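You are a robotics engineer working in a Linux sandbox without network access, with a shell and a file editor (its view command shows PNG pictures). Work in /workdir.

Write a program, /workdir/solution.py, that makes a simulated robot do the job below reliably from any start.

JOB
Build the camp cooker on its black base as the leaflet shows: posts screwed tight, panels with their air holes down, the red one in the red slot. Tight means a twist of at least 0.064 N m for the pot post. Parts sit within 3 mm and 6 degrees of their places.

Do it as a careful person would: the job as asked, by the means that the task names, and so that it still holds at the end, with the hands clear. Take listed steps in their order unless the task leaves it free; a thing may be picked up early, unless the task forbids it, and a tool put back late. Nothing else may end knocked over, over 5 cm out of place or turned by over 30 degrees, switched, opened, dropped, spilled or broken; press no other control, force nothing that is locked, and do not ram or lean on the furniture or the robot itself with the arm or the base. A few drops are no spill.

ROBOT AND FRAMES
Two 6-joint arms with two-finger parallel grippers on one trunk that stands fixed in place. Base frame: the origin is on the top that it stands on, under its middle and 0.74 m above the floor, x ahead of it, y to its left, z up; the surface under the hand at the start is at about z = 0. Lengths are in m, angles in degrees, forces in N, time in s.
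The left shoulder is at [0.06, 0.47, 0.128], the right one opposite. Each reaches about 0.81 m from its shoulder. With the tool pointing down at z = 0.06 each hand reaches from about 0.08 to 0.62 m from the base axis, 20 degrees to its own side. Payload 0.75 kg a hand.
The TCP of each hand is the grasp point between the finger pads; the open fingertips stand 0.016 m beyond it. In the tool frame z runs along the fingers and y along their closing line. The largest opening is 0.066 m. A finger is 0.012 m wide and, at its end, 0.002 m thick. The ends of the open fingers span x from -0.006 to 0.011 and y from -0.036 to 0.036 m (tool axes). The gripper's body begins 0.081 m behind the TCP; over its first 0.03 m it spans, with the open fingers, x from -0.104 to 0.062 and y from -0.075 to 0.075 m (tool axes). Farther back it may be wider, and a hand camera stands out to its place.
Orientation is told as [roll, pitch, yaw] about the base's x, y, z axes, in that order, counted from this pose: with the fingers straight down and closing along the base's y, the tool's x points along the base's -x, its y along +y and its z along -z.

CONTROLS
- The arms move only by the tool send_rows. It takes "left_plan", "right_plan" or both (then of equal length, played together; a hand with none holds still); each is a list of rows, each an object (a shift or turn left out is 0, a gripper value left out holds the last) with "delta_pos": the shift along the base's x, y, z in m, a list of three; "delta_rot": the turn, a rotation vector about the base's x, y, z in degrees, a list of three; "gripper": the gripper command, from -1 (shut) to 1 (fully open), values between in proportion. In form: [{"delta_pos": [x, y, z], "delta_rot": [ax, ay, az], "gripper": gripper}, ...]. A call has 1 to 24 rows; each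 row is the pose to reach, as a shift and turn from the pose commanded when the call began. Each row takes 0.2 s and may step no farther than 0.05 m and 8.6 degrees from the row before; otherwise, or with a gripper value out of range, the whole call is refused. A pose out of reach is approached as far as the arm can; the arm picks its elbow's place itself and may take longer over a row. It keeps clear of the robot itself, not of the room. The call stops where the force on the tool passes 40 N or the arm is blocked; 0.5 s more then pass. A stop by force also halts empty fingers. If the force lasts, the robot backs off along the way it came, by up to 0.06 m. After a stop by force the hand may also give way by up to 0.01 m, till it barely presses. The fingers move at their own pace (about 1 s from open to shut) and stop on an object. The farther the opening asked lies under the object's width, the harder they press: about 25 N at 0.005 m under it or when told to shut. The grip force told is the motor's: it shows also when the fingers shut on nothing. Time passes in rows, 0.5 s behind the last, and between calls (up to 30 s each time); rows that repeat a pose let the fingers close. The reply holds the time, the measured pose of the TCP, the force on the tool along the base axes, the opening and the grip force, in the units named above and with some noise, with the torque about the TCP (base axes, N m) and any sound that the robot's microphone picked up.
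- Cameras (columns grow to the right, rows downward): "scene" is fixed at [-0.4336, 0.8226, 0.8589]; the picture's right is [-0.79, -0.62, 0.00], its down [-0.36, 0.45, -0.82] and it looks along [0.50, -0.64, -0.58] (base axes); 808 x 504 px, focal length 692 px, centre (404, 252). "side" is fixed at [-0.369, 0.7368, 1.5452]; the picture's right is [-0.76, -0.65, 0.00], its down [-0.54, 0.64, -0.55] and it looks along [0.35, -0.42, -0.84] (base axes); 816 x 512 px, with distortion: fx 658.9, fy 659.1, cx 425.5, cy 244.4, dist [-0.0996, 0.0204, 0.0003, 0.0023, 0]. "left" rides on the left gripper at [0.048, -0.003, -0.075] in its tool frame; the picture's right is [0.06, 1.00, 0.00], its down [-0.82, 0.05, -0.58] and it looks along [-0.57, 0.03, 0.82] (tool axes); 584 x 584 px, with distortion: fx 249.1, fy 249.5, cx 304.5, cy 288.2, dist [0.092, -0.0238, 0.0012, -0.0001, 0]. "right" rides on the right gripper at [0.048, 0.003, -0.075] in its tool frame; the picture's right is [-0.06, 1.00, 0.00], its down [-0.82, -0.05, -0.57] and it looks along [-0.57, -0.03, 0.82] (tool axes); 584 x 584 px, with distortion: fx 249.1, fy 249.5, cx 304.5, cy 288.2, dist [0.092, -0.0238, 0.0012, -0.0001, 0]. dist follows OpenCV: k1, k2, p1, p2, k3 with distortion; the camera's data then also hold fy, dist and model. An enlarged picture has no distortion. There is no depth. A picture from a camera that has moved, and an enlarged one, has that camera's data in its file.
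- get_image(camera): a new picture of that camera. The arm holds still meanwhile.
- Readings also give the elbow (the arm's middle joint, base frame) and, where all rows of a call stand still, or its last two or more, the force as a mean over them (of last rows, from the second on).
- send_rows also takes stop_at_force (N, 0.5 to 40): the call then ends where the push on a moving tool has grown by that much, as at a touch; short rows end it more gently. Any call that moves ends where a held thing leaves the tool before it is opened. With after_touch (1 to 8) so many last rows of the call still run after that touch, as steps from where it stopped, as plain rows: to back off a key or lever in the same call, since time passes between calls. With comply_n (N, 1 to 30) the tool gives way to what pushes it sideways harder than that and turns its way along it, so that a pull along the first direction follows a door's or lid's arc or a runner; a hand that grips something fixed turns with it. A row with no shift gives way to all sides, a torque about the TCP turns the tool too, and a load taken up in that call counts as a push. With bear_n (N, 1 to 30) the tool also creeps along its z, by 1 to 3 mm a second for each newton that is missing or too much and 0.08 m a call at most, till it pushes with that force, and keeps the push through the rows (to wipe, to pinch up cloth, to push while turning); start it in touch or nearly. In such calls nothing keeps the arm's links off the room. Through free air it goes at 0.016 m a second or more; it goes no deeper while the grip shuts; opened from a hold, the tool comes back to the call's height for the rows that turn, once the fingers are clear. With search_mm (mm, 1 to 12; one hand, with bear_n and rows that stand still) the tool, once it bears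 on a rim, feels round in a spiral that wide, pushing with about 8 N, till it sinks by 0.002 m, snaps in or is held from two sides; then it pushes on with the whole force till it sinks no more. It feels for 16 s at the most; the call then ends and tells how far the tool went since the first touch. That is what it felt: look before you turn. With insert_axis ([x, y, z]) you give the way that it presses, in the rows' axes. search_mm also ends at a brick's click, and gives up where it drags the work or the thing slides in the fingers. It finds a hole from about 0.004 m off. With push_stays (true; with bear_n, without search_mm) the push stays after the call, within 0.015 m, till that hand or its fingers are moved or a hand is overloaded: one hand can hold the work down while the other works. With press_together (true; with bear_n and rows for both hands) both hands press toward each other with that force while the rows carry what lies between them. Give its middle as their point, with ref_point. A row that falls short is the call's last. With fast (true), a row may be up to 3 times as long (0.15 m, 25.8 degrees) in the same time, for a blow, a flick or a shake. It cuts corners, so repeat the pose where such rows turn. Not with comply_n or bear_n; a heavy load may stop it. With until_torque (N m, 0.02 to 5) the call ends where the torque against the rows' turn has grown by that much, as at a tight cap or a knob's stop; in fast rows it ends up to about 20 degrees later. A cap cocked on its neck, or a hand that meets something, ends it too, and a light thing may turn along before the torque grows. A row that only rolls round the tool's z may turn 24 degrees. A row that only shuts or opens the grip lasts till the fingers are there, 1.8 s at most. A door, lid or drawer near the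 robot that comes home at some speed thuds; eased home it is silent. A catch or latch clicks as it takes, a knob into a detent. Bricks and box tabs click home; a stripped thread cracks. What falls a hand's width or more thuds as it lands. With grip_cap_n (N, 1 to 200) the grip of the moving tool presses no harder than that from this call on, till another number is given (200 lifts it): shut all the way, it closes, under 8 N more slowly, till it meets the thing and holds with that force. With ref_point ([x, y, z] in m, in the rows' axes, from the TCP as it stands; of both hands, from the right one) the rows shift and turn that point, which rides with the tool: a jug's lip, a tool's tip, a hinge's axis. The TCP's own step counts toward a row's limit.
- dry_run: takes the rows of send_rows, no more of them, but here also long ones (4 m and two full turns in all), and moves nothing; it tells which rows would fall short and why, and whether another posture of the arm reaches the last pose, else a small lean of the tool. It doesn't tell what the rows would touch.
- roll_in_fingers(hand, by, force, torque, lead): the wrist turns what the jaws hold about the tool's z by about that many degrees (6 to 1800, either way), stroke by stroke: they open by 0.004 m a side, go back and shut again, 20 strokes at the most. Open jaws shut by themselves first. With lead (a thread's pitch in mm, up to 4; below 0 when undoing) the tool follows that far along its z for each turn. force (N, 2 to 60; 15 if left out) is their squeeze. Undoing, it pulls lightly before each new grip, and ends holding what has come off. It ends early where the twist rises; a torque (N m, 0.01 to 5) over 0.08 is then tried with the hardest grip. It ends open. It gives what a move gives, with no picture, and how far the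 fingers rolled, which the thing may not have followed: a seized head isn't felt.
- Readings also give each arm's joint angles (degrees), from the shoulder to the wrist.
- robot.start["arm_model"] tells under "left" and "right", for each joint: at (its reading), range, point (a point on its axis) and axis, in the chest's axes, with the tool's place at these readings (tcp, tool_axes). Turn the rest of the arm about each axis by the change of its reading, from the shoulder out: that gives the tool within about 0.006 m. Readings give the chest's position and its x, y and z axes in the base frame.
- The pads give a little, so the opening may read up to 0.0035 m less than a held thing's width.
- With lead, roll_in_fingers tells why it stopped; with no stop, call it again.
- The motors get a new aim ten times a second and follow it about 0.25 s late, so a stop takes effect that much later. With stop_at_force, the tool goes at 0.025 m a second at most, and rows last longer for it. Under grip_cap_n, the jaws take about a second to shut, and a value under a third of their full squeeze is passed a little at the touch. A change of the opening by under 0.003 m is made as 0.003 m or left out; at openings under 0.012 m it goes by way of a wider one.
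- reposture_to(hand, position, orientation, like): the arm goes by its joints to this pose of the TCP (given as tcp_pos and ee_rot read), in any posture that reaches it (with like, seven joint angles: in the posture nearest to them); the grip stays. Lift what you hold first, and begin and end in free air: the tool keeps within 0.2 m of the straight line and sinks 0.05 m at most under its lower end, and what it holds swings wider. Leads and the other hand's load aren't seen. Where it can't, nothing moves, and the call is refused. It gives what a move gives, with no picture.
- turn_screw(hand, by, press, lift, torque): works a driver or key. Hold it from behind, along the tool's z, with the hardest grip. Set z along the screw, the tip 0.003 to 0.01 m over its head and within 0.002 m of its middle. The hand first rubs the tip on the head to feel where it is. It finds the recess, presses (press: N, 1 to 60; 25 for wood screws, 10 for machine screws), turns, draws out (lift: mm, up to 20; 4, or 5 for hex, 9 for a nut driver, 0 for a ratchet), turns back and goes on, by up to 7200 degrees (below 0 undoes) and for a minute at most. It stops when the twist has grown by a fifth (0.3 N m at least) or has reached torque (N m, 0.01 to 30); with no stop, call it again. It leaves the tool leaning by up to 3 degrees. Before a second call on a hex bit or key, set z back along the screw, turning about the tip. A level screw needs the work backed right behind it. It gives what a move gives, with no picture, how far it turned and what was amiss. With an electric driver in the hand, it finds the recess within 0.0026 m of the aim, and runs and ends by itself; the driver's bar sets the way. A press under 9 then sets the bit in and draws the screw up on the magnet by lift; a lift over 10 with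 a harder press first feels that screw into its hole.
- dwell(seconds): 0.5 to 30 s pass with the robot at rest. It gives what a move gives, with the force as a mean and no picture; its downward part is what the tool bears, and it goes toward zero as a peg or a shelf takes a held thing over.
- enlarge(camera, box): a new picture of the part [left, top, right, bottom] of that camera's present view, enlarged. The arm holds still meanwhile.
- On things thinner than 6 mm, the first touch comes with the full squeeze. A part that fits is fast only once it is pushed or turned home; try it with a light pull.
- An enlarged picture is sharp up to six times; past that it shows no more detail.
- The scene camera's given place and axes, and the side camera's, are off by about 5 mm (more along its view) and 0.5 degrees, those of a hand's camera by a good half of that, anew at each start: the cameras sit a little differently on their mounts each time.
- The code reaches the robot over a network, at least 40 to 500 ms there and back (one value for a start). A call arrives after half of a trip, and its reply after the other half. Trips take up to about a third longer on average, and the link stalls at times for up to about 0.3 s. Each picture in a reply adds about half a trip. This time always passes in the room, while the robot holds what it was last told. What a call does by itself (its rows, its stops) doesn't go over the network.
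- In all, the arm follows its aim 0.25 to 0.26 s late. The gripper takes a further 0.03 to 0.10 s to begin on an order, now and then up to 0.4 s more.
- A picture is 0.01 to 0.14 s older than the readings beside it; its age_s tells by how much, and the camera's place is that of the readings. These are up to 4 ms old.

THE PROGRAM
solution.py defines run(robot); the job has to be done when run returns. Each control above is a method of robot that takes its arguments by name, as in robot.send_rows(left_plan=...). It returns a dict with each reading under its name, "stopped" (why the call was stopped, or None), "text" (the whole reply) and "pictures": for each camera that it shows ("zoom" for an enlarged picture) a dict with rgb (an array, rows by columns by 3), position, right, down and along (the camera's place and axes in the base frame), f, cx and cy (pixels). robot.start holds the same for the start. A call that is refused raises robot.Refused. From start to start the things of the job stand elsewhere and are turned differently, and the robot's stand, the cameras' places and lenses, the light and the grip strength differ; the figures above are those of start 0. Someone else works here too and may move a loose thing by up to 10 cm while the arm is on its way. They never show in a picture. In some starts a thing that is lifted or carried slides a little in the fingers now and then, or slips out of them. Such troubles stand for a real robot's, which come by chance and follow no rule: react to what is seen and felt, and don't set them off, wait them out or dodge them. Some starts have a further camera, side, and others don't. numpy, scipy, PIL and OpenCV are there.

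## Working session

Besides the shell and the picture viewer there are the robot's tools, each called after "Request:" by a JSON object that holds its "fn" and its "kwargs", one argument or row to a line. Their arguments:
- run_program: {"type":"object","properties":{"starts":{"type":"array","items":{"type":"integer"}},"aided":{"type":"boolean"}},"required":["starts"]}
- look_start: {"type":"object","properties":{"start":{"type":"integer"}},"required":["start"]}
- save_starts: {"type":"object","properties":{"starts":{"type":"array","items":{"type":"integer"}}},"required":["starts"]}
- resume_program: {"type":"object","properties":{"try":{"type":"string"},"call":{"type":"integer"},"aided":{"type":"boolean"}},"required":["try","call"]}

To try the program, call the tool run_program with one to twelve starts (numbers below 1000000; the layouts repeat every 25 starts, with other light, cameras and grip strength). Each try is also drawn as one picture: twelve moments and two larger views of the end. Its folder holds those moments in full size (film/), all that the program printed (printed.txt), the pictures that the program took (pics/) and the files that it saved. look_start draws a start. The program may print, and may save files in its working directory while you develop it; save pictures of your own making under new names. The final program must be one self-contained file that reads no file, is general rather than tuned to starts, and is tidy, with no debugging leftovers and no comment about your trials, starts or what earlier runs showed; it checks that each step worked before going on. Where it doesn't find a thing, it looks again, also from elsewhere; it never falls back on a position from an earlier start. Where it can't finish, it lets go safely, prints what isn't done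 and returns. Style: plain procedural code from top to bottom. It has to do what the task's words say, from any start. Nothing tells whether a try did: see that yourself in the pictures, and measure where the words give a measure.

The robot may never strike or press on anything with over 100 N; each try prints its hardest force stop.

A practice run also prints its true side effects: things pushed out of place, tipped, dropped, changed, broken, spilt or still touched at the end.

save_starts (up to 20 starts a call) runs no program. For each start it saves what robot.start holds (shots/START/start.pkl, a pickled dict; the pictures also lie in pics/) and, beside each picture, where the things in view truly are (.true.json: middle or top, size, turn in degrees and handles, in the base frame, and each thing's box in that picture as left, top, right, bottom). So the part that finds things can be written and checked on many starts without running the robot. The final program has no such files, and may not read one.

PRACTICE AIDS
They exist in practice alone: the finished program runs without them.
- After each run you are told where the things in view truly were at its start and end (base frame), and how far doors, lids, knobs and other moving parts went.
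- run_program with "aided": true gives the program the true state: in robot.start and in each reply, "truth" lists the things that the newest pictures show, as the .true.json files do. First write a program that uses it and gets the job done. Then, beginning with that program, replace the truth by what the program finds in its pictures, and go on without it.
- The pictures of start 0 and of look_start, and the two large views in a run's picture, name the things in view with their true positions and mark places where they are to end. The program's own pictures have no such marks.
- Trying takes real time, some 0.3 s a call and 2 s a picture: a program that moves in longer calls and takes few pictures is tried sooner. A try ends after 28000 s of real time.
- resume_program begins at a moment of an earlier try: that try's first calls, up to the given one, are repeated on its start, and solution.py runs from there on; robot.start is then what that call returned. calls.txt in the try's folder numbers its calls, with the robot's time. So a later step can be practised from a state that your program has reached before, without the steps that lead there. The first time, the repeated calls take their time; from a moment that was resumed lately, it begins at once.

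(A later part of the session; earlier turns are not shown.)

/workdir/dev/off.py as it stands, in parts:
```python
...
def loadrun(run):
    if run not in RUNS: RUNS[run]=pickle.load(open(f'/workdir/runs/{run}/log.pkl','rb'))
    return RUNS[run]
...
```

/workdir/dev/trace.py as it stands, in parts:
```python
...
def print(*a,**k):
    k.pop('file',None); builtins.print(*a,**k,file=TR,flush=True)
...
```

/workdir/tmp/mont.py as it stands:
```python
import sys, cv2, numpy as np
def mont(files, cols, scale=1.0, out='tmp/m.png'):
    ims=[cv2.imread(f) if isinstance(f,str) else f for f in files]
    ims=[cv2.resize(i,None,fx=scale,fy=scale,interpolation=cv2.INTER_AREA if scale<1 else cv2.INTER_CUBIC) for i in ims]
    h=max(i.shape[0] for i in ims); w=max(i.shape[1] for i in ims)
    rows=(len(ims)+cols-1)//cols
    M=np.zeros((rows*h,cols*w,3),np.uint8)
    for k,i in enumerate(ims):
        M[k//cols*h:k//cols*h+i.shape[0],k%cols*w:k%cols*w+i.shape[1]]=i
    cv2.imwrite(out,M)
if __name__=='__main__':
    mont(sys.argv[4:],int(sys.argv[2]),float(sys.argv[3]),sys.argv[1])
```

```bash
cd /workdir && cat src/60_move.py src/70_job.py
```

```text
# ---------------------------------------------------------------- taking and putting


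def sight_base(arm):
    """Notes where the base is now; it slides a little when it is worked on."""
    view = look(arm, base_outline(), margin=4)
    guess = search_pose([view], BASE, cell.base, spread(4, 4, 0.5, 0, 0, 3), blur=2, tries=800)
    fit = fit_pose([view], BASE, guess, spread(2, 2, 1, 0.3, 0.3, 1), reaches=(5, 3, 2, 2))
    if fit.share > 0.55 and fit.count > 25:
        cell.base = shift(*fit.pose[:3, 3]) @ spin(bearing(fit.pose[:3, 0]))


def sight_standing(arm, thing, pose, off, views):
    """Adds a close view of a part that should stand within so many millimetres of the pose. Gives its pose, or None."""
    views.append(look(arm, apply(pose, thing.edges[:, :3]), margin=25))
    pivot, doubt, prior = shift(z=thing.top), loose_doubt(thing), None
    if thing.turns != 2:
        span = spread(off + 4, off + 4, 3 * len(views), 2 + off / 2, 2 + off / 2, (4 + 2 * off) * (thing.turns < 6))
    elif len(views) > 1:
        span = spread(off + 3, off + 8, 7, 8, 10, 2 + off)
    else:
        pivot, span = shift(z=0.005), spread(3 + 1.5 * off, 1.5 * off, 0, 8, 0, 1 + off)
        doubt, prior = span + spread(0.3, 0.15), pose
    fits = []
    while len(fits) < 3 and all(fit.share < 0.8 for fit in fits):
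        guess = search_pose(views, thing, pose, span, (2, 3, 1.5)[len(fits)], 6000, pivot)
        fits.append(fit_pose(views, thing, guess, doubt, (6, 4, 3, 2), prior, pivot))
    best = max(fits, key=lambda fit: fit.share)
    return best.pose if best.share > (0.55 if prior is None else 0.66) else None


def step_aside(arm, target):
    """Moves the camera to see the target from another side."""
    ahead, now = bearing(target - arm.shoulder), bearing(-true_tool(arm)[:3, 0])
    heading = ahead - np.copysign(60 * DEG, wrap(now - ahead))
    carry(arm, aloft(arm, within_reach(arm, viewpoint(target, heading, 0.16, 10 * DEG), target)))


def check_grip(arm, thing):
    if not max(0.4 * MM, thing.width - 0.005) < arm.opening < thing.width + 0.003:
        raise Lost("the %s is not in the fingers" % thing.name)


def sight_held(arm, part):
    """Notes how the part sits in the fingers; it may have slid."""
    thing, pose = part.thing, pose_of(part)
    check_grip(arm, thing)
    view, pivot = look(arm, apply(pose, thing.edges[:, :3])), inv(part.pose) @ shift(*PAD)
    play = spread(1, 0.4, 1, 0.3, 2, 0.5) if thing.turns == 2 else spread(1.5, 1, 1.5, 3, 3, 2)
    best = fit_pose([view], thing, pose, play, (5, 4, 3, 2), pivot=pivot)
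    for span, good in ((play * [3, 2, 3, 1, 2, 1], 0.96 if thing.turns == 2 else 0.8), (play * [5, 2, 8, 2, 8, 2], 0.8)):
        if best.share < good:
            guess = search_pose([view], thing, pose, span, 1.5, 5000, pivot)
            fit = fit_pose([view], thing, guess, span, (4, 3, 2), pose, pivot)
            best = fit if fit.share > best.share + (0.025 if thing.turns == 2 else 0.08) else best
    if best.share > 0.5:
        part.pose = inv(view.tool) @ best.pose


def clear_of(thing, grip):
    """How far above the grip the fingertips are clear of the part."""
    return max(0.03, thing.height + 0.014 - apply(grip, [0, 0, TIP])[2])


def take(plan, part):
    """Grips the part and lifts it clear."""
    arm, thing, pose = plan.arm, part.thing, plan.start
    lift = shift(z=clear_of(thing, plan.grip))
    take_turn(arm)
    set_opening(arm, thing.clear)
    goal = pose @ plan.grip
    for _ in range(3):
        carry(arm, lift @ goal)
        pose = sight_standing(arm, thing, pose, 4, [])
        if pose is None:
            raise Lost("the %s is not where it was" % thing.name)
        part.pose, part.carrier = pose, None
        if thing.turns == 2:
            pose = righted(pose @ shift(z=thing.top - 0.015)) @ shift(z=0.015 - thing.top)
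        goal = pose @ plan.grip
        if norm(gap(true_tool(arm), goal)[:2]) < 0.005:
            break
    creep(arm, goal, learn=0.5)
    settle(arm, goal)
    x, y, z = apply(inv(true_tool(arm)) @ goal, PAD) - PAD
    if norm([x, y, z]) > 0.005:
        creep(arm, lift @ goal)
        raise Trouble("the fingers did not get round the %s" % thing.name)
    set_opening(arm, 0, grip_cap_n=thing.squeeze)
    part.pose, part.carrier = shift(x, 0, z) @ inv(plan.grip), arm.hand
    check_grip(arm, thing)
    creep(arm, shift(z=0.03) @ goal, pace=0.008)
    sight_held(arm, part)


def off_seat(thing, pose, seat):
    """How far beside and above its seat a part is: a panel by its foot, a round part by its rim."""
    mark = [0, 0, 0.005 if thing.turns == 2 else thing.top]
    offset = apply(pose, mark) - apply(seat, mark)
    return norm(offset[:2]), offset[2]


def put(plan, part):
    """Sets the held part into its seat. Where it lands on a rim it is lifted and tried again, a little to one side."""
    arm, thing = plan.arm, part.thing

    def goal(height, aside=(0, 0)):
        return shift(*aside, height) @ cell.base @ plan.seat @ inv(part.pose)
    hover, blocked = thing.entry + 0.005, 0
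    carry(arm, goal(thing.entry + 0.016))
    for attempt in range(16):
        sight_base(arm)
        sight_held(arm, part)
        aside = 0.0007 * max(0, blocked - 1) ** 0.5 * spin(2.4 * blocked)[:2, 0]
        creep(arm, goal(hover, aside), learn=0.6)
        settle(arm, goal(hover, aside), part.pose[:3, 3], 1.3 * MM, 2)
        if thing.entry > 0.01 and hover > thing.entry:
            creep(arm, goal(thing.entry - 0.007, aside), learn=0)
        if off_seat(thing, pose_of(part), cell.base @ plan.seat)[1] < thing.entry - 0.002 or thing.entry < 0.01:
            creep(arm, goal(-0.002, aside), learn=0)
        sight_held(arm, part)
        beside, above = off_seat(thing, pose_of(part), cell.base @ plan.seat)
        if above > max(0.0034, 0.3 * thing.entry):
            blocked, hover = blocked + 1, thing.entry + 0.005
        elif beside > thing.slack + 0.1 * MM * attempt:
            hover = 0.005
        else:
            return
        creep(arm, goal(hover + 0.003, aside), learn=0.6)
    raise Trouble("the %s did not go into its seat" % thing.name)


def release(plan, part):
    """Takes the push off, opens the fingers and draws them away."""
    arm, thing = plan.arm, part.thing
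    creep(arm, shift(z=0.001) @ true_tool(arm), learn=0)
    here = true_tool(arm)
    part.pose, part.carrier = inv(cell.base) @ pose_of(part), "base"
    set_opening(arm, min(WIDEST, thing.width + 0.012))
    creep(arm, shift(z=clear_of(thing, plan.grip)) @ here, pace=0.008)


def sits_well(part, seat):
    """Whether the part is in its seat; a panel may still lean there."""
    thing = part.thing
    beside, above = off_seat(thing, part.pose, seat)
    turned = abs(wrap(bearing(part.pose[:3, 0]) - bearing(seat[:3, 0]), 2 * np.pi / thing.turns)) * (thing.turns < 6)
    return beside < 2.5 * MM and abs(above) < 2.3 * MM and turned < 4 * DEG and tilt_of(part.pose) < (8 if thing.turns == 2 else 5) * DEG


def is_seated(arm, part, seat):
    """Sights the part on the base and tells whether it sits as it should; in doubt it looks from a second side too."""
    thing, views = part.thing, []
    expected = seat if thing.turns == 2 else righted(part.pose @ shift(z=thing.top)) @ shift(z=-thing.top)
    for off in (0, 6):
        if views:
            step_aside(arm, apply(cell.base @ expected, [0, 0, thing.top]))
        sight_base(arm)
        pose = sight_standing(arm, thing, cell.base @ expected, off, views)
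        if pose is not None:
            part.pose = inv(cell.base) @ pose
            if sits_well(part, seat):
                return True
    if pose is None:
        raise Lost("the %s does not show in its seat" % thing.name)
    return False


def stands_firm(part, seat, within):
    """Whether a panel is upright in its slot; a tall one only stays so if it also sits there corner to corner."""
    lean = apply(inv(seat) @ part.pose, [0, 0, part.thing.top])[1]
    askew = abs(wrap(bearing(part.pose[:3, 0]) - bearing(seat[:3, 0]), np.pi))
    return abs(lean) < within and (askew > 0.3 * DEG or part.thing is RED_PANEL)


def wedge(part, seat):
    """Stands a panel upright: it is loose in its slot, so its top is pinched a little askew and let go till it stays."""
    thing = part.thing
    plan = plan_wedge(part, seat)
    arm, top = plan.arm, [0, 0, thing.top]
    take_turn(arm)
    set_opening(arm, thing.clear)
    astride = shift(*(apply(part.pose, top) - apply(seat, top)) / 2) @ plan.seat @ plan.grip
    carry(arm, shift(z=0.025) @ cell.base @ astride)
    sight_base(arm)
    creep(arm, cell.base @ astride, learn=0.5)
    for attempt in range(14):
        settle(arm, cell.base @ plan.seat @ plan.grip, PAD, 0.9 * MM, 4)
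        set_opening(arm, 0, grip_cap_n=thing.squeeze)
        set_opening(arm, thing.clear)
        sight_base(arm)
        pose = sight_standing(arm, thing, cell.base @ seat, 0, [])
        if pose is None:
            break
        part.pose = inv(cell.base) @ pose
        if stands_firm(part, seat, min(1.4 + 0.2 * attempt, 2.8) * MM):
            break
    creep(arm, shift(z=0.03) @ true_tool(arm), pace=0.008)
    return arm


def stand_panel(part, seat):
    """Sees to it that a panel in its slot stands upright. Tells whether it does."""
    for _ in range(3):
        if not stands_firm(part, seat, 2.8 * MM) and not is_seated(wedge(part, seat), part, seat):
            return False
    return stands_firm(part, seat, 2.8 * MM)


# ---------------------------------------------------------------- screwing

STROKE = 310 * DEG


def screwing_grip(arm, part, roll):
    """The hand upright on the post, its wrist rolled so far clockwise from the middle."""
    spot = np.r_[apply(cell.base, part.seat[:3, 3])[:2], cell.base[2, 3] + PLATE + 0.058]
    joints = posture(arm, hand_pose(spot, bearing(spot - arm.shoulder)) @ shift(*-PAD), elbow=16)
    if joints is None:
        raise Trouble("the %s hand cannot reach the post" % arm.hand)
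    return hand_pose(spot, bearing(spot - arm.shoulder)) @ spin(roll - joints[5] * arm.clockwise) @ shift(*-PAD)


def roll_to(arm, part, roll, step=22 * DEG, **options):
    """Rolls the hand round the post. Tells whether it got there."""
    first, path = arm.joints[5] * arm.clockwise, [arm.joints]
    for angle in np.linspace(first, roll, int(abs(roll - first) / step) + 2)[1:]:
        path.append(solve_joints(arm, screwing_grip(arm, part, angle), path[-1]))
    return send_path(arm, path[1:], 0.5 * ("until_torque" not in options), fast=step > 8 * DEG, **options)


def grip_post(arm, part, roll):
    """Opens, rolls back and takes the post anew in the middle of the pads."""
    set_opening(arm, 0.03)
    roll_to(arm, part, roll)
    sight_base(arm)
    settle(arm, screwing_grip(arm, part, roll), PAD, 1.5 * MM, 2)
    set_opening(arm, 0, grip_cap_n=POST.squeeze)
    check_grip(arm, POST)


def over_post(arm, part, roll):
    grip = screwing_grip(arm, part, roll)
    return within_reach(arm, shift(z=0.048) @ grip, apply(shift(z=0.048) @ grip, PAD), elbow=24)


def screw(part):
    """Screws a post that stands on its stud down, stroke by stroke, till the fingers slip on it."""
    spot = pose_of(part)[:3, 3]
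    arm = min(cell.arms, key=lambda arm: norm(arm.shoulder + arm.unknowns[:3] - spot))
    take_turn(arm)
    set_opening(arm, 0.03)
    carry(arm, over_post(arm, part, 0))
    if not is_seated(arm, part, part.seat):
        raise Trouble("the post does not stand on its stud")
    carry(arm, over_post(arm, part, 0))
    creep(arm, screwing_grip(arm, part, 0))
    tight = False
    for _ in range(12):
        grip_post(arm, part, -STROKE / 2)
        if roll_to(arm, part, STROKE / 2, until_torque=0.08):
            continue
        grip_post(arm, part, -25 * DEG)
        roll_to(arm, part, 25 * DEG, 5 * DEG, until_torque=0.25)
        tight = cell.reading[arm.hand + "_moment"][2] > 0.09 and arm.opening > POST.width - 0.0015
        if tight:
            break
    set_opening(arm, 0.03)
    creep(arm, over_post(arm, part, arm.joints[5] * arm.clockwise), pace=0.008)
    part.pose = shift(z=-THREAD) @ part.seat
    if not (tight and is_seated(arm, part, shift(z=-THREAD) @ part.seat)):
        raise Trouble("the post did not get tight")


# ---------------------------------------------------------------- the job

THREAD = 0.004
KIT = [RING, POT, LID, STOVE, PAN, COVER] + [POST] * 3 + [TALL_PANEL] * 5 + [RED_PANEL]


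def stud(angle):
    return spin(angle * DEG) @ shift(STUD_RADIUS, 0, PLATE + THREAD)


def slot(angle):
    return spin(angle * DEG) @ shift(SLOT_RADIUS, 0, PLATE) @ spin(90 * DEG)


def prepare(robot):
    """Calibrates both arms on the base and finds the parts."""
    cell.robot, cell.base, cell.anchored = robot, None, False
    cell.parts = [SimpleNamespace(thing=thing, pose=None, carrier=None, seat=None) for thing in KIT]
    cell.left, cell.right = cell.arms = [new_arm(robot.start, hand) for hand in ("left", "right")]
    take_reading(robot.start)
    views = []
    for arm in cell.arms:
        arm.lens = make_view(arm, robot.start["pictures"][arm.hand])
    for arm in (cell.right, cell.left):
        take_turn(arm)
        calibrate_arm(arm)
        views += survey(arm)
    for thing in {thing.name: thing for thing in KIT}.values():
        find(views, thing)


def relay_plan(part, seat):
    """Where no one arm can do the move: the best first leg to an empty slot, from which the other arm can go on."""
    before, options = (part.pose, part.carrier), []
    for stopover in [slot(angle) for angle in range(0, 360, 60)] if part.thing.turns == 2 else []:
        if all(other.seat is None or norm((other.seat - stopover)[:3, 3]) > 0.01 for other in cell.parts):
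            first = plan_move(part, stopover, cell.arms)
            part.pose, part.carrier = stopover, "base"
            second = first and plan_move(part, seat, cell.arms)
            part.pose, part.carrier = before
            options += [(first.cost + second.cost, first)] if second else []
    if not options:
        raise Trouble("no hand can bring the %s to its seat" % part.thing.name)
    return min(options, key=lambda option: option[0])[1]


def let_go(arm):
    """Opens the fingers and lifts them clear."""
    set_opening(arm, min(WIDEST, arm.opening + 0.016))
    carry(arm, aloft(arm, true_tool(arm)))


def fit_part(thing, seat, host=None):
    """Brings a loose part of this kind to its seat (base frame); on a host it follows the host's real place most of the way."""
    loose = [part for part in cell.parts if part.thing is thing and part.seat is None]
    part = min(loose, key=lambda part: np.inf if part.pose is None else norm(gap(pose_of(part), cell.base)[:2]))
    aim = seat
    if host is not None:
        under = next(other for other in cell.parts if other.thing is host)
        aim = shift(*0.7 * apply(under.pose, [0, 0, host.top])[:2]) @ seat
    if thing is RED_PANEL:
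        aim = seat @ shift(z=0.008) @ frame(turn([6 * DEG, 0, 0])) @ shift(z=-0.004)
    if part.pose is None:
        look_for(part, None)
    for attempt in range(7):
        direct = plan_move(part, aim, cell.arms)
        plan = direct or relay_plan(part, aim)
        try:
            take(plan, part)
            put(plan, part)
            release(plan, part)
            if is_seated(plan.arm, part, seat if direct else plan.seat) and direct and (thing.turns != 2 or stand_panel(part, seat)):
                part.seat = seat
                return
        except Lost as trouble:
            print(trouble)
            spot = pose_of(part)[:3, 3]
            part.pose, part.carrier = None, None
            let_go(plan.arm)
            look_for(part, spot)
        except Trouble as trouble:
            print(trouble)
            if part.carrier == plan.arm.hand:
                raise
    raise Trouble("the %s would not stay in its seat" % thing.name)


def check_panels():
    """Looks at every panel again and stands those upright that have come to lean."""
    for part in cell.parts:
        if part.thing.turns == 2 and part.seat is not None:
            plan = plan_wedge(part, part.seat)
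            take_turn(plan.arm)
            set_opening(plan.arm, part.thing.clear)
            carry(plan.arm, shift(z=0.035) @ cell.base @ plan.seat @ plan.grip)
            if not (is_seated(plan.arm, part, part.seat) and stand_panel(part, part.seat)):
                raise Trouble("a %s does not stand upright in its slot" % part.thing.name)


def screw_post(angle):
    screw(next(part for part in cell.parts if part.seat is not None and np.allclose(part.seat, stud(angle))))


STEPS = [("post at %d degrees" % angle, fit_part, POST, stud(angle)) for angle in (-120, 0, 120)]
STEPS += [("tightening the post at %d degrees" % angle, screw_post, angle) for angle in (-120, 0, 120)]
STEPS += [("pan", fit_part, PAN, shift(z=PLATE)),
          ("stove", fit_part, STOVE, shift(z=PLATE + 0.0024), PAN),
          ("cover", fit_part, COVER, shift(z=PLATE + 0.0424), STOVE),
          ("ring", fit_part, RING, shift(z=PLATE + 0.07))]
STEPS += [("tall panel at %d degrees" % angle, fit_part, TALL_PANEL, slot(angle)) for angle in (-60, -120, 0, 60, 120)]
STEPS += [("red panel", fit_part, RED_PANEL, slot(180)),
          ("standing the panels upright", check_panels),
          ("pot", fit_part, POT, shift(z=PLATE + 0.074) @ spin(90 * DEG)),
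          ("lid", fit_part, LID, shift(z=PLATE + 0.136), POT),
          ("the last look at the panels", check_panels)]


def run(robot):
    steps = list(STEPS)
    try:
        prepare(robot)
        while steps:
            _, action, *arguments = steps[0]
            action(*arguments)
            steps.pop(0)
    except (Trouble, robot.Refused) as trouble:
        print("Stopped: %s. Not done: %s." % (trouble, ", ".join(step[0] for step in steps)))
    for arm in cell.arms:
        park(arm)
```

```bash
cd /workdir && cat dev/build.sh dev/x3.py dev/wrap.py dev/trace.py dev/off.py dev/fits.py; ls dev runs | head -120
```

```text
#!/bin/bash
# usage: build.sh [experiment [checkpoint]]  -> solution.py
cd /workdir
python3 - "$@" <<'Q'
import sys,glob,os,base64,zlib
parts=sorted(glob.glob('src/[0-9]*.py'))
t=''.join(open(f).read() for f in parts)
t=t.replace('#PARTS\n',open('src/parts.py').read())
open('dev/core.py','w').write(t)
if len(sys.argv)>1:
    t+='\nCK=%r\n'%(base64.b64encode(zlib.compress(open(sys.argv[2],'rb').read())).decode() if len(sys.argv)>2 else None)
    t+=open('dev/wrap.py').read()+open('dev/trace.py').read()+open(sys.argv[1]).read()
open('solution.py','w').write(t.rstrip()+'\n')
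Q
python3 -c "import ast;ast.parse(open('/workdir/solution.py').read())"
def body(robot):
    k=0
    try:
        if CK: k=restore(robot)['k']
        else:
            prepare(robot); say('missing',[p.thing.name for p in cell.parts if p.pose is None]); checkpoint('00',k=0)
        while k<min(len(STEPS),LAST):
            print('==',STEPS[k][0],now()); STEPS[k][1](*STEPS[k][2:]); k+=1; checkpoint('%02d'%k,k=k)
    except (Trouble,robot.Refused) as e:
        say('STOPPED at',k,STEPS[k][0],now(),repr(e)); traceback.print_exc(file=TR); return
    for arm in cell.arms: park(arm)
    say('finished',now())
LAST=99
def run(robot): dev_run(robot,body)
# ======== development wrapper
import pickle, time, os, traceback
np.set_printoptions(precision=2,suppress=True,linewidth=220)
S6=np.array([1e3,1e3,1e3,57.296,57.296,57.296])
LOG=[]; TRUTH={}; NFIT=[0]; DEV=SimpleNamespace(draw=True,save=True,nview=0)
class Proxy:
    def __init__(s,r): s._r=r; s.start=r.start; s.Refused=r.Refused; s.n=0; s.truth=r.start.get('truth')
    def __getattr__(s,name):
        def f(**k):
            r=getattr(s._r,name)(**k); s.n+=1
            if r.get('truth') is not None: s.truth=r['truth']
            LOG.append(dict(n=s.n,name=name,args=k,r={a:b for a,b in r.items() if a!='pictures'}))
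            ex=[t for t in r['text'].split('\n') if t.split(':')[0] not in r and 'times;' not in t and t!='taken']
            if ex or r['stopped']: print(f'   [{s.n} {name}]',r['stopped'],ex)
            return r
        return f
def truth(name,near=None):
    T=[t for t in cell.robot.truth or [] if name in t['name']]
    if near is not None: T=sorted(T,key=lambda t:norm(np.array(t['centre'])-near))[:1]
    return [(t['centre'],t['yaw'],t['tilt']) for t in T]
T0={}
def to_world(p):
    b=T0['cooker base'][0]; return apply(cell.base@inv(shift(b['centre'][0],b['centre'][1],MAT)@spin((b['yaw']+90)*DEG)),p)
def calib_report(arm):
    u=arm.unknowns; print(arm.hand,'base',untwist(cell.base)*S6,'stand',u[:6]*S6,'zero',u[6:12]/DEG,'sag',u[12:18]/DEG,'mount',u[18:]*S6)
    R=np.array([untwist(inv(s.base)@inv(true_tool(arm,s.joints)@true_mount(arm))@cell.base)*S6 for s in arm.sightings])
    print('   n',len(R),'res rms',np.sqrt((R**2).mean(0)),'max',abs(R).max(0))
def packview(v): return dict(hand=v.arm.hand,joints=v.joints,opening=v.opening,dist=v.dist,fx=v.fx,fy=v.fy,cx=v.cx,cy=v.cy,tool=v.tool,camera=v.camera,id=v.id,parts=[(p.thing.name,pose_of(p)) for p in cell.parts])
VIEWS={}; FITS=[]
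_mv=make_view
def make_view(arm,picture):
    v=_mv(arm,picture); DEV.nview+=1; v.id=DEV.nview; v.rgb=picture['rgb']; v.call=cell.robot.n; VIEWS[v.id]=dict(packview(v),call=v.call,truth=cell.robot.truth,base=cell.base)
    if DEV.save: cv2.imwrite(f'v{v.id:03d}.png',picture['rgb'][:,:,::-1])
    return v
def overlay(v,thing,pose,img=None,col=(0,255,0)):
    img=v.rgb[:,:,::-1].copy() if img is None else img; E=showing(v,thing,pose)
    if len(E):
        for u in edge_spots(v,pose,E)[0]: cv2.circle(img,(int(u[0]*16),int(u[1]*16)),18,col,-1,cv2.LINE_AA,4)
    return img
_fp=fit_pose
def fit_pose(views,thing,pose,doubt,reaches=(8,5,3,2),prior=None,pivot=np.eye(4)):
    f=_fp(views,thing,pose,doubt,reaches,prior,pivot); NFIT[0]+=1
    FITS.append(dict(n=NFIT[0],views=[packview(v) for v in views],pivot=pivot,thing=thing.name,pose0=pose,prior=prior,doubt=doubt,pose=f.pose,share=f.share,count=f.count))
    if DEV.draw: print(f'      fit{NFIT[0]} c{cell.robot.n} v{[v.id for v in views]} {thing.name} share {f.share:.2f} n {f.count} at',f.pose[:3,3]*1e3,f'tilt {tilt_of(f.pose)/DEG:.1f} d',gap(pose if prior is None else prior,f.pose)*S6)
    return f
def dev_run(robot,body):
    t0=time.time(); c0=time.process_time()
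    for t in robot.start.get('truth') or []: T0.setdefault(t['name'],[]).append(t)
    try: body(Proxy(robot))
    except Exception: traceback.print_exc(file=__import__('sys').stdout)
    print('real',round(time.time()-t0),'cpu',round(time.process_time()-c0))
    pickle.dump(dict(log=LOG,views=VIEWS,fits=FITS,extra=getattr(DEV,'extra',None),start={a:b for a,b in robot.start.items() if a!='pictures'}),open('log.pkl','wb'))
def checkpoint(name,**more):
    keep={k:v for k,v in vars(cell).items() if k not in('robot','reading')}
    for a in cell.arms: a.lens.rgb=None; a.lens.slopes={}; a.lens.image=np.zeros(a.lens.image.shape[:2]+(0,),np.float32)
    class P(pickle.Pickler):
        def persistent_id(s,o):
            if isinstance(o,SimpleNamespace) and hasattr(o,'edges') and hasattr(o,'hulls'): return o.name
    with open(f'ck_{name}.pkl','wb') as f: P(f).dump(dict(cell=keep,n=cell.robot.n,T0=T0,more=more,nview=DEV.nview))
    print(f'## checkpoint {name} at call {cell.robot.n} clock {cell.reading["clock"]}')
def restore(robot):
    import base64,io,zlib
    class U(pickle.Unpickler):
        def persistent_load(s,n): return [t for t in globals().values() if isinstance(t,SimpleNamespace) and hasattr(t,'hulls') and t.name==n][0]
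    d=U(io.BytesIO(zlib.decompress(base64.b64decode(CK)))).load()
    vars(cell).update(d['cell']); cell.robot=robot; robot.n=d['n']; T0.clear(); T0.update(d['T0']); DEV.nview=d['nview']; take_reading(robot.start)
    return d['more']
def state(arm,tag=''):
    T=true_tool(arm); print(f'  {tag} c{cell.robot.n} t{cell.reading["clock"]} {arm.hand} at',T[:3,3]*1e3,'open',round(arm.opening*1e3,1),'grip',cell.reading[arm.hand+'_finger_force'],'F',arm.force,'M',cell.reading[arm.hand+'_moment'])
# ---- whole-job tracing
import builtins
TR=open('trace.txt','w')
def print(*a,**k):
    k.pop('file',None); builtins.print(*a,**k,file=TR,flush=True)
def say(*a): print(*a); builtins.print(*a)
def now(): return f'c{cell.robot.n} t{cell.reading["clock"]:.0f}'
def F(x): return '['+' '.join(f'{v:.1f}' for v in x)+']'
def err(arm,goal,p): return (gap(true_tool(arm)@shift(*p),goal@shift(*p))*S6)
def _wrap(name,after=None,before=None):
    f=globals()[name]
    def g(*a,**k):
        if before: before(*a,**k)
        r=f(*a,**k)
        if after: after(r,*a,**k)
        return r
    globals()[name]=g
def _moved(tag):
    def h(r,arm,goal,*a,**k):
        p=a[0] if tag=='settle' and a else PAD
        print(f'   {tag:6s} {now()} off',F(-err(arm,goal,p)),'z %.1f'%(true_tool(arm)[2,3]*1e3),'F',F(arm.force))
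    return h
_wrap('creep',_moved('creep')); _wrap('settle',_moved('settle'))
_wrap('set_opening',lambda r,arm,w,**k: print(f'   grip   {now()} {w*1e3:.0f} -> {arm.opening*1e3:.1f} {cell.reading[arm.hand+"_finger_force"]}N'))
_wrap('roll_to',lambda r,arm,part,roll,*a,**k: print(f'   roll   {now()} to {roll/DEG:.0f} at {arm.joints[5]*arm.clockwise/DEG:.0f} off',F(-err(arm,screwing_grip(arm,part,arm.joints[5]*arm.clockwise),PAD)),f'open {arm.opening*1e3:.1f} F',F(arm.force),'Mz',cell.reading[arm.hand+'_moment'][2]))
_wrap('take',before=lambda plan,part: print(f' take {part.thing.name} {now()} {plan.arm.hand} cost {plan.cost:.1f} at',F(plan.start[:3,3]*1e3),'grip',F(apply(plan.grip,PAD)*1e3),f'lean {180-tilt_of(plan.grip)/DEG:.0f}'))
_wrap('put',before=lambda plan,part: print(f' put {now()}',F(plan.seat[:3,3]*1e3)))
_wrap('release',before=lambda plan,part: print(f' release {now()}'))
_wrap('look_for',before=lambda part,spot: say(f' look_for {part.thing.name} {now()}',spot),after=lambda r,part,spot: say('   found',F(part.pose[:3,3]*1e3),f'tilt {tilt_of(part.pose)/DEG:.0f}'))
_wrap('off_seat',lambda r,thing,pose,seat: print(f'   off_seat beside {r[0]*1e3:.1f} above {r[1]*1e3:.1f} tilt {tilt_of(pose)/DEG:.1f}'))
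_wrap('is_seated',lambda r,arm,part,seat: (print(f' seated {r} {now()}'),rel(part.thing,seat)))
_wrap('examine',lambda r,views,thing,pose: print(f'   examine {thing.name} {r[0]:.2f}',F(r[1][:3,3]*1e3)))
NAMES={'pot post':POST,'priming pan':PAN,'red can stove':STOVE,'copper filler cover':COVER,'pot ring':RING,'tall windscreen panel':TALL_PANEL,'low windscreen panel':RED_PANEL,'blue brew pot':POT,'blue brew lid':LID}
def rel(name,seat):
    b=[t for t in cell.robot.truth or [] if t['name']=='cooker base']
    if not b: return
    B=shift(*b[0]['centre'][:2],MAT)@spin((b[0]['yaw']+90)*DEG); T=[t for t in cell.robot.truth if NAMES.get(t['name']) is name]
    if T:
        t=min(T,key=lambda t:norm(apply(inv(B),t['centre'])[:2]-seat[:2,3])); print('   TRUTH',name.name,F((apply(inv(B),t['centre'])-seat[:3,3]-[0,0,t['size'][2]/2])*1e3),'yaw',t['yaw'],'tilt',t['tilt'],'base',b[0]['centre'],b[0]['yaw'],'panels',[x['tilt'] for x in cell.robot.truth if 'panel' in x['name'] and x['foot_top_z'][0]>0.015])

_wrap('plan_wedge',lambda r,part,seat: print(f' plan_wedge {now()} {r.arm.hand} cost {r.cost:.1f} pad',F(apply(r.grip,PAD)*1e3),'axis',F(np.degrees(np.arcsin(r.grip[:2,2]))),'room',F(np.sort(clearances(apply(cell.base@r.seat@r.grip,hand_points(part.thing.clear)),obstacles(part)))[:2]*1e3)))
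_wrap('stands_firm',lambda r,part,seat,w: print(f'   firm {r} {now()} lean %.1f yaw %.2f'%(apply(inv(seat)@part.pose,[0,0,part.thing.top])[1]*1e3,wrap(bearing(part.pose[:3,0])-bearing(seat[:3,0]),np.pi)/DEG)))
import pickle,sys,numpy as np,cv2
sys.path.insert(0,'/workdir/dev'); sys.path.insert(0,'/workdir/tmp')
import core
from core import *
from mont import mont
np.set_printoptions(precision=2,suppress=True,linewidth=220)
S6=np.array([1e3,1e3,1e3,57.296,57.296,57.296])
cell.parts=[]
RUNS={}
def loadrun(run):
    if run not in RUNS: RUNS[run]=pickle.load(open(f'/workdir/runs/{run}/log.pkl','rb'))
    return RUNS[run]
def loadview(run,d):
    rgb=cv2.imread(f'/workdir/runs/{run}/v{d["id"]:03d}.png')[:,:,::-1].copy()
    v=SimpleNamespace(**d); v.rgb=rgb; v.image=cv2.GaussianBlur(rgb.astype(np.float32),(0,0),0.7); v.slopes={}
    v.arm=SimpleNamespace(hand=d['hand'],held=None); cell.base=RUNS[run]['views'][d['id']]['base'] if RUNS[run]['views'][d['id']]['base'] is not None else shift(.335,0,MAT)
    cell.parts=[SimpleNamespace(thing=THING(n),pose=p,carrier=None) for n,p in d.get('parts',[])]
    return v
def THING(n): return [t for t in vars(core).values() if isinstance(t,SimpleNamespace) and getattr(t,'name',0)==n][0]
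def dots(img,uv,col=(0,255,0),r=20):
    for u in uv:
        if np.all(np.abs(u)<3000): cv2.circle(img,(int(u[0]*16),int(u[1]*16)),r,col,-1,cv2.LINE_AA,4)
    return img
def overlay(v,thing,pose,img=None,col=(0,255,0)):
    img=v.rgb[:,:,::-1].copy() if img is None else img; E=showing(v,thing,pose)
    return dots(img,edge_spots(v,pose,E)[0],col) if len(E) else img
def sheet(ims,cols,scale,out='/workdir/tmp/m.png'):
    ims=[cv2.resize(i,None,fx=scale,fy=scale,interpolation=cv2.INTER_AREA) for i in ims]
    while len(ims)%cols: ims.append(ims[0]*0)
    cv2.imwrite(out,np.vstack([np.hstack(ims[i:i+cols]) for i in range(0,len(ims),cols)]))
from off import *
# usage: fits.py run cols scale fitnumbers...
run=sys.argv[1]; d=loadrun(run); ims=[]
for n in sys.argv[4:]:
    if n[0]=='v': ims.append(cv2.imread(f'/workdir/runs/{run}/v{int(n[1:]):03d}.png')); continue
    f=[f for f in d['fits'] if f['n']==int(n)][0]; v=loadview(run,f['views'][0]); img=overlay(v,THING(f['thing']),f['pose'])
    cv2.putText(img,f"{n} {f['thing']} {f['share']:.2f}",(5,20),0,0.7,(255,255,0),2); ims.append(img)
sheet([cv2.resize(i,(584,584)) for i in ims],int(sys.argv[2]),float(sys.argv[3]))
dev:
build.sh
core.py
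droop.py
e1.py
e10.py
e11.py
e12.py
e13.py
e14.py
e15.py
e16.py
e17.py
e18.py
e19.py
e2.py
e3.py
e4.py
e5.py
e6.py
e7.py
e8.py
e9.py
fitarm.py
fitbase.py
fitbase2.py
fitbase3.py
fitfing.py
fits.py
geo.py
kin.py
off.py
planchk.py
pr.sh
replay.py
trace.py
vis0.py
wrap.py
x1.py
x2.py
x3.py
xlib.py

runs:
003_start0
004_start0
005_start0
006_start1
006_start3
007_start1
008_start0
009_start0
010_start0
011_start0
012_start0
013_start0
014_start1
015_start0
016_start0
017_start0
018_start0
019_start0
020_start0
021_start0
022_start0
023_start0
024_start0
025_start101
025_start102
025_start104
025_start105
025_start107
025_start108
026_start101
026_start102
026_start104
026_start105
027_start101
027_start102
027_start104
027_start105
028_start101
028_start102
028_start104
028_start105
029_start101
029_start102
029_start104
030_start101
030_start102
030_start104
031_start101
031_start102
031_start104
032_start100
032_start103
032_start105
032_start106
032_start109
032_start113
032_start120
032_start123
```

```bash
cd /workdir && cat > tmp/sv.py <<'E'
import sys; sys.path.insert(0,'/workdir/dev')
from off import *
run=sys.argv[1]; d=loadrun(run)
for i,v in d['views'].items():
    if i<34: print(i,v['hand'],v['call'],v['fx'],v['dist'] is not None,v['camera'][:3,3].round(3))
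for t in d['start']['truth']: print(t['name'],t['centre'],t['yaw'],t['tilt'],t['size'])
E
python3 tmp/sv.py 032_start100; grep -n "examine" runs/032_start100/trace.txt | head -80
```

```text
1 left 0 249.1 True [0.28 0.13 0.3 ]
2 right 0 249.1 True [ 0.27 -0.14  0.3 ]
3 right 4 512.1 False [ 0.27 -0.14  0.3 ]
4 right 7 512.1 False [ 0.27 -0.14  0.3 ]
5 right 9 249.1 True [ 0.29 -0.07  0.32]
6 right 11 436.7 False [ 0.3  -0.1   0.22]
7 right 13 486.1 False [ 0.3  -0.03  0.25]
8 right 15 540.6 False [ 0.37 -0.02  0.27]
9 right 18 763.2 False [ 0.12 -0.15  0.25]
10 right 20 714.1 False [ 0.32 -0.27  0.24]
11 right 22 542.5 False [ 0.38 -0.08  0.24]
12 right 24 571.8 False [ 0.35 -0.02  0.27]
13 right 28 249.1 True [ 0.2  -0.06  0.33]
14 right 30 249.1 True [ 0.35 -0.15  0.33]
15 right 32 249.1 True [ 0.38 -0.32  0.33]
16 right 34 249.1 True [ 0.2  -0.32  0.33]
17 left 38 515.4 False [0.26 0.39 0.29]
18 left 41 515.4 False [0.26 0.39 0.29]
19 left 43 249.1 True [0.27 0.05 0.32]
20 left 45 439.9 False [0.3  0.   0.23]
21 left 47 475.5 False [ 0.27 -0.02  0.23]
22 left 49 535.8 False [ 0.34 -0.03  0.27]
23 left 51 760.1 False [0.13 0.07 0.26]
24 left 53 713.0 False [0.33 0.17 0.24]
25 left 55 535.4 False [0.35 0.02 0.24]
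26 left 57 574.3 False [ 0.32 -0.03  0.27]
27 left 61 249.1 True [0.2  0.07 0.33]
28 left 63 249.1 True [0.35 0.15 0.33]
29 left 65 249.1 True [0.38 0.33 0.33]
30 left 67 249.1 True [0.2  0.32 0.33]
31 right 71 960.0 False [0.24 0.03 0.19]
32 right 78 681.2 False [0.23 0.04 0.16]
33 right 80 508.1 False [ 0.27 -0.15  0.17]
priming pan [0.163, -0.089, 0.013] 28.0 10 [0.067, 0.067, 0.016]
red can stove [0.43, -0.22, 0.032] -90.0 0 [0.058, 0.058, 0.045]
copper filler cover [0.34, -0.22, 0.018] -90.0 0 [0.037, 0.037, 0.017]
pot ring [0.222, -0.367, 0.02] 100.0 0 [0.112, 0.112, 0.022]
blue brew pot [0.41, -0.36, 0.044] -90.0 0 [0.111, 0.082, 0.07]
blue brew lid [0.194, 0.307, 0.024] -151.0 0 [0.086, 0.086, 0.03]
low windscreen panel [0.4, 0.1, 0.032] 0.0 0 [0.076, 0.002, 0.045]
tall windscreen panel [0.4, 0.147, 0.052] 0.0 3 [0.076, 0.002, 0.085]
tall windscreen panel [0.4, 0.192, 0.052] 0.0 3 [0.076, 0.002, 0.085]
tall windscreen panel [0.4, 0.237, 0.052] 0.0 3 [0.076, 0.002, 0.085]
tall windscreen panel [0.4, 0.282, 0.052] 0.0 3 [0.076, 0.002, 0.085]
tall windscreen panel [0.4, 0.327, 0.052] 0.0 3 [0.076, 0.002, 0.085]
pot post [0.265, 0.095, 0.051] -90.0 0 [0.015, 0.015, 0.083]
pot post [0.265, 0.15, 0.051] -90.0 0 [0.015, 0.015, 0.083]
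pot post [0.265, 0.205, 0.051] -90.0 0 [0.015, 0.015, 0.083]
cooker base [0.335, -0.055, 0.02] -90.0 0 [0.208, 0.18, 0.022]
32:   examine ring 0.44 [220.1 -363.4 8.9]
34:   examine ring 0.17 [419.1 -344.4 9.3]
36:   examine ring 0.12 [184.3 329.6 8.2]
38:   examine ring 0.08 [405.6 247.1 7.7]
40:   examine ring 0.08 [515.2 -274.2 15.7]
42:   examine ring 0.09 [401.3 291.2 17.7]
44:   examine pot 0.53 [408.4 -340.5 8.0]
46:   examine pot 0.18 [185.8 238.0 3.6]
48:   examine pot 0.18 [515.4 -208.0 10.2]
50:   examine pot 0.22 [187.0 316.3 3.5]
52:   examine pot 0.14 [530.0 10.9 2.7]
54:   examine pot 0.11 [392.5 127.4 2.7]
56:   examine lid 0.56 [186.0 310.8 8.0]
58:   examine lid 0.21 [439.2 -207.4 0.2]
60:   examine lid 0.08 [448.2 -431.4 -7.8]
62:   examine lid 0.11 [437.8 -261.7 -1.5]
64:   examine lid 0.10 [392.1 239.9 15.1]
66:   examine lid 0.11 [258.2 156.5 -0.8]
68:   examine stove 0.42 [428.3 -216.1 6.2]
70:   examine stove 0.32 [160.3 -83.5 -2.9]
72:   examine stove 0.13 [380.3 132.6 6.8]
74:   examine stove 0.09 [505.3 66.3 4.5]
76:   examine stove 0.16 [379.9 186.0 1.3]
78:   examine stove 0.11 [439.5 -275.9 -2.4]
80:   examine pan 0.58 [159.1 -85.8 4.9]
82:   examine pan 0.17 [444.4 -271.0 4.4]
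84:   examine pan 0.16 [382.3 184.0 -2.5]
86:   examine pan 0.14 [368.0 70.5 9.2]
88:   examine pan 0.13 [368.9 -174.5 1.4]
90:   examine pan 0.11 [445.6 67.8 -2.5]
92:   examine cover 0.51 [336.5 -215.1 9.2]
94:   examine cover 0.12 [258.1 154.8 3.3]
96:   examine cover 0.13 [258.3 99.5 -0.4]
98:   examine cover 0.17 [263.3 214.2 -3.2]
100:   examine cover 0.12 [421.1 297.1 -0.1]
102:   examine cover 0.15 [433.4 -401.7 18.3]
104:   examine post 0.48 [258.2 154.4 9.6]
106:   examine post 0.42 [257.6 209.3 10.8]
108:   examine post 0.48 [258.8 99.5 9.3]
110:   examine post 0.14 [500.2 56.9 24.3]
112:   examine post 0.22 [372.0 319.8 7.2]
114:   examine post 0.18 [169.7 142.8 -5.8]
116:   examine post 0.06 [505.9 347.5 2.7]
118:   examine post 0.18 [523.1 -145.5 -1.4]
120:   examine tall panel 0.34 [393.0 150.7 9.2]
122:   examine tall panel 0.37 [392.3 240.6 9.0]
124:   examine tall panel 0.03 [80.7 186.5 7.5]
126:   examine tall panel 0.02 [81.2 -158.7 9.5]
128:   examine tall panel 0.10 [491.2 -54.4 12.5]
130:   examine tall panel 0.12 [428.9 363.9 13.8]
132:   examine tall panel 0.38 [394.8 338.0 10.0]
134:   examine tall panel 0.05 [488.1 86.2 9.0]
136:   examine tall panel 0.16 [492.9 43.6 9.4]
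138:   examine tall panel 0.12 [494.8 -42.4 13.7]
140:   examine red panel 0.26 [394.0 111.0 10.2]
142:   examine red panel 0.00 [478.5 252.1 10.0]
144:   examine red panel 0.00 [492.1 -45.7 7.8]
146:   examine red panel 0.00 [524.1 63.5 8.0]
148:   examine red panel 0.00 [503.4 -150.4 10.4]
150:   examine red panel 0.00 [181.7 -230.6 7.7]
761:   examine tall panel 0.37 [392.0 196.1 8.6]
763:   examine tall panel 0.06 [70.5 -55.7 9.2]
765:   examine tall panel 0.04 [413.8 443.3 6.6]
767:   examine tall panel 0.04 [223.1 -179.7 12.5]
769:   examine tall panel 0.08 [408.9 124.1 9.6]
771:   examine tall panel 0.17 [484.1 89.2 10.5]
773:   examine tall panel 0.06 [492.8 -116.7 15.3]
843:   examine tall panel 0.05 [101.6 -67.3 9.8]
845:   examine tall panel 0.04 [415.8 446.7 7.0]
847:   examine tall panel 0.19 [483.5 90.9 10.1]
849:   examine tall panel 0.10 [502.8 -107.4 8.8]
851:   examine tall panel 0.04 [221.7 -194.5 7.4]
853:   examine tall panel 0.10 [473.1 98.7 10.2]
857:   examine tall panel 0.10 [490.6 132.7 7.7]
859:   examine tall panel 0.12 [488.3 210.6 9.9]
861:   examine tall panel 0.08 [216.6 240.4 7.3]
863:   examine tall panel 0.08 [85.3 87.7 10.3]
865:   examine tall panel 0.08 [412.3 230.3 12.4]
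867:   examine tall panel 0.10 [225.8 407.5 6.9]
```

```bash
cd /workdir && python3 dev/fits.py 032_start100 2 1.3 v27 v28 v29 v30
```

```text
(no output)
```

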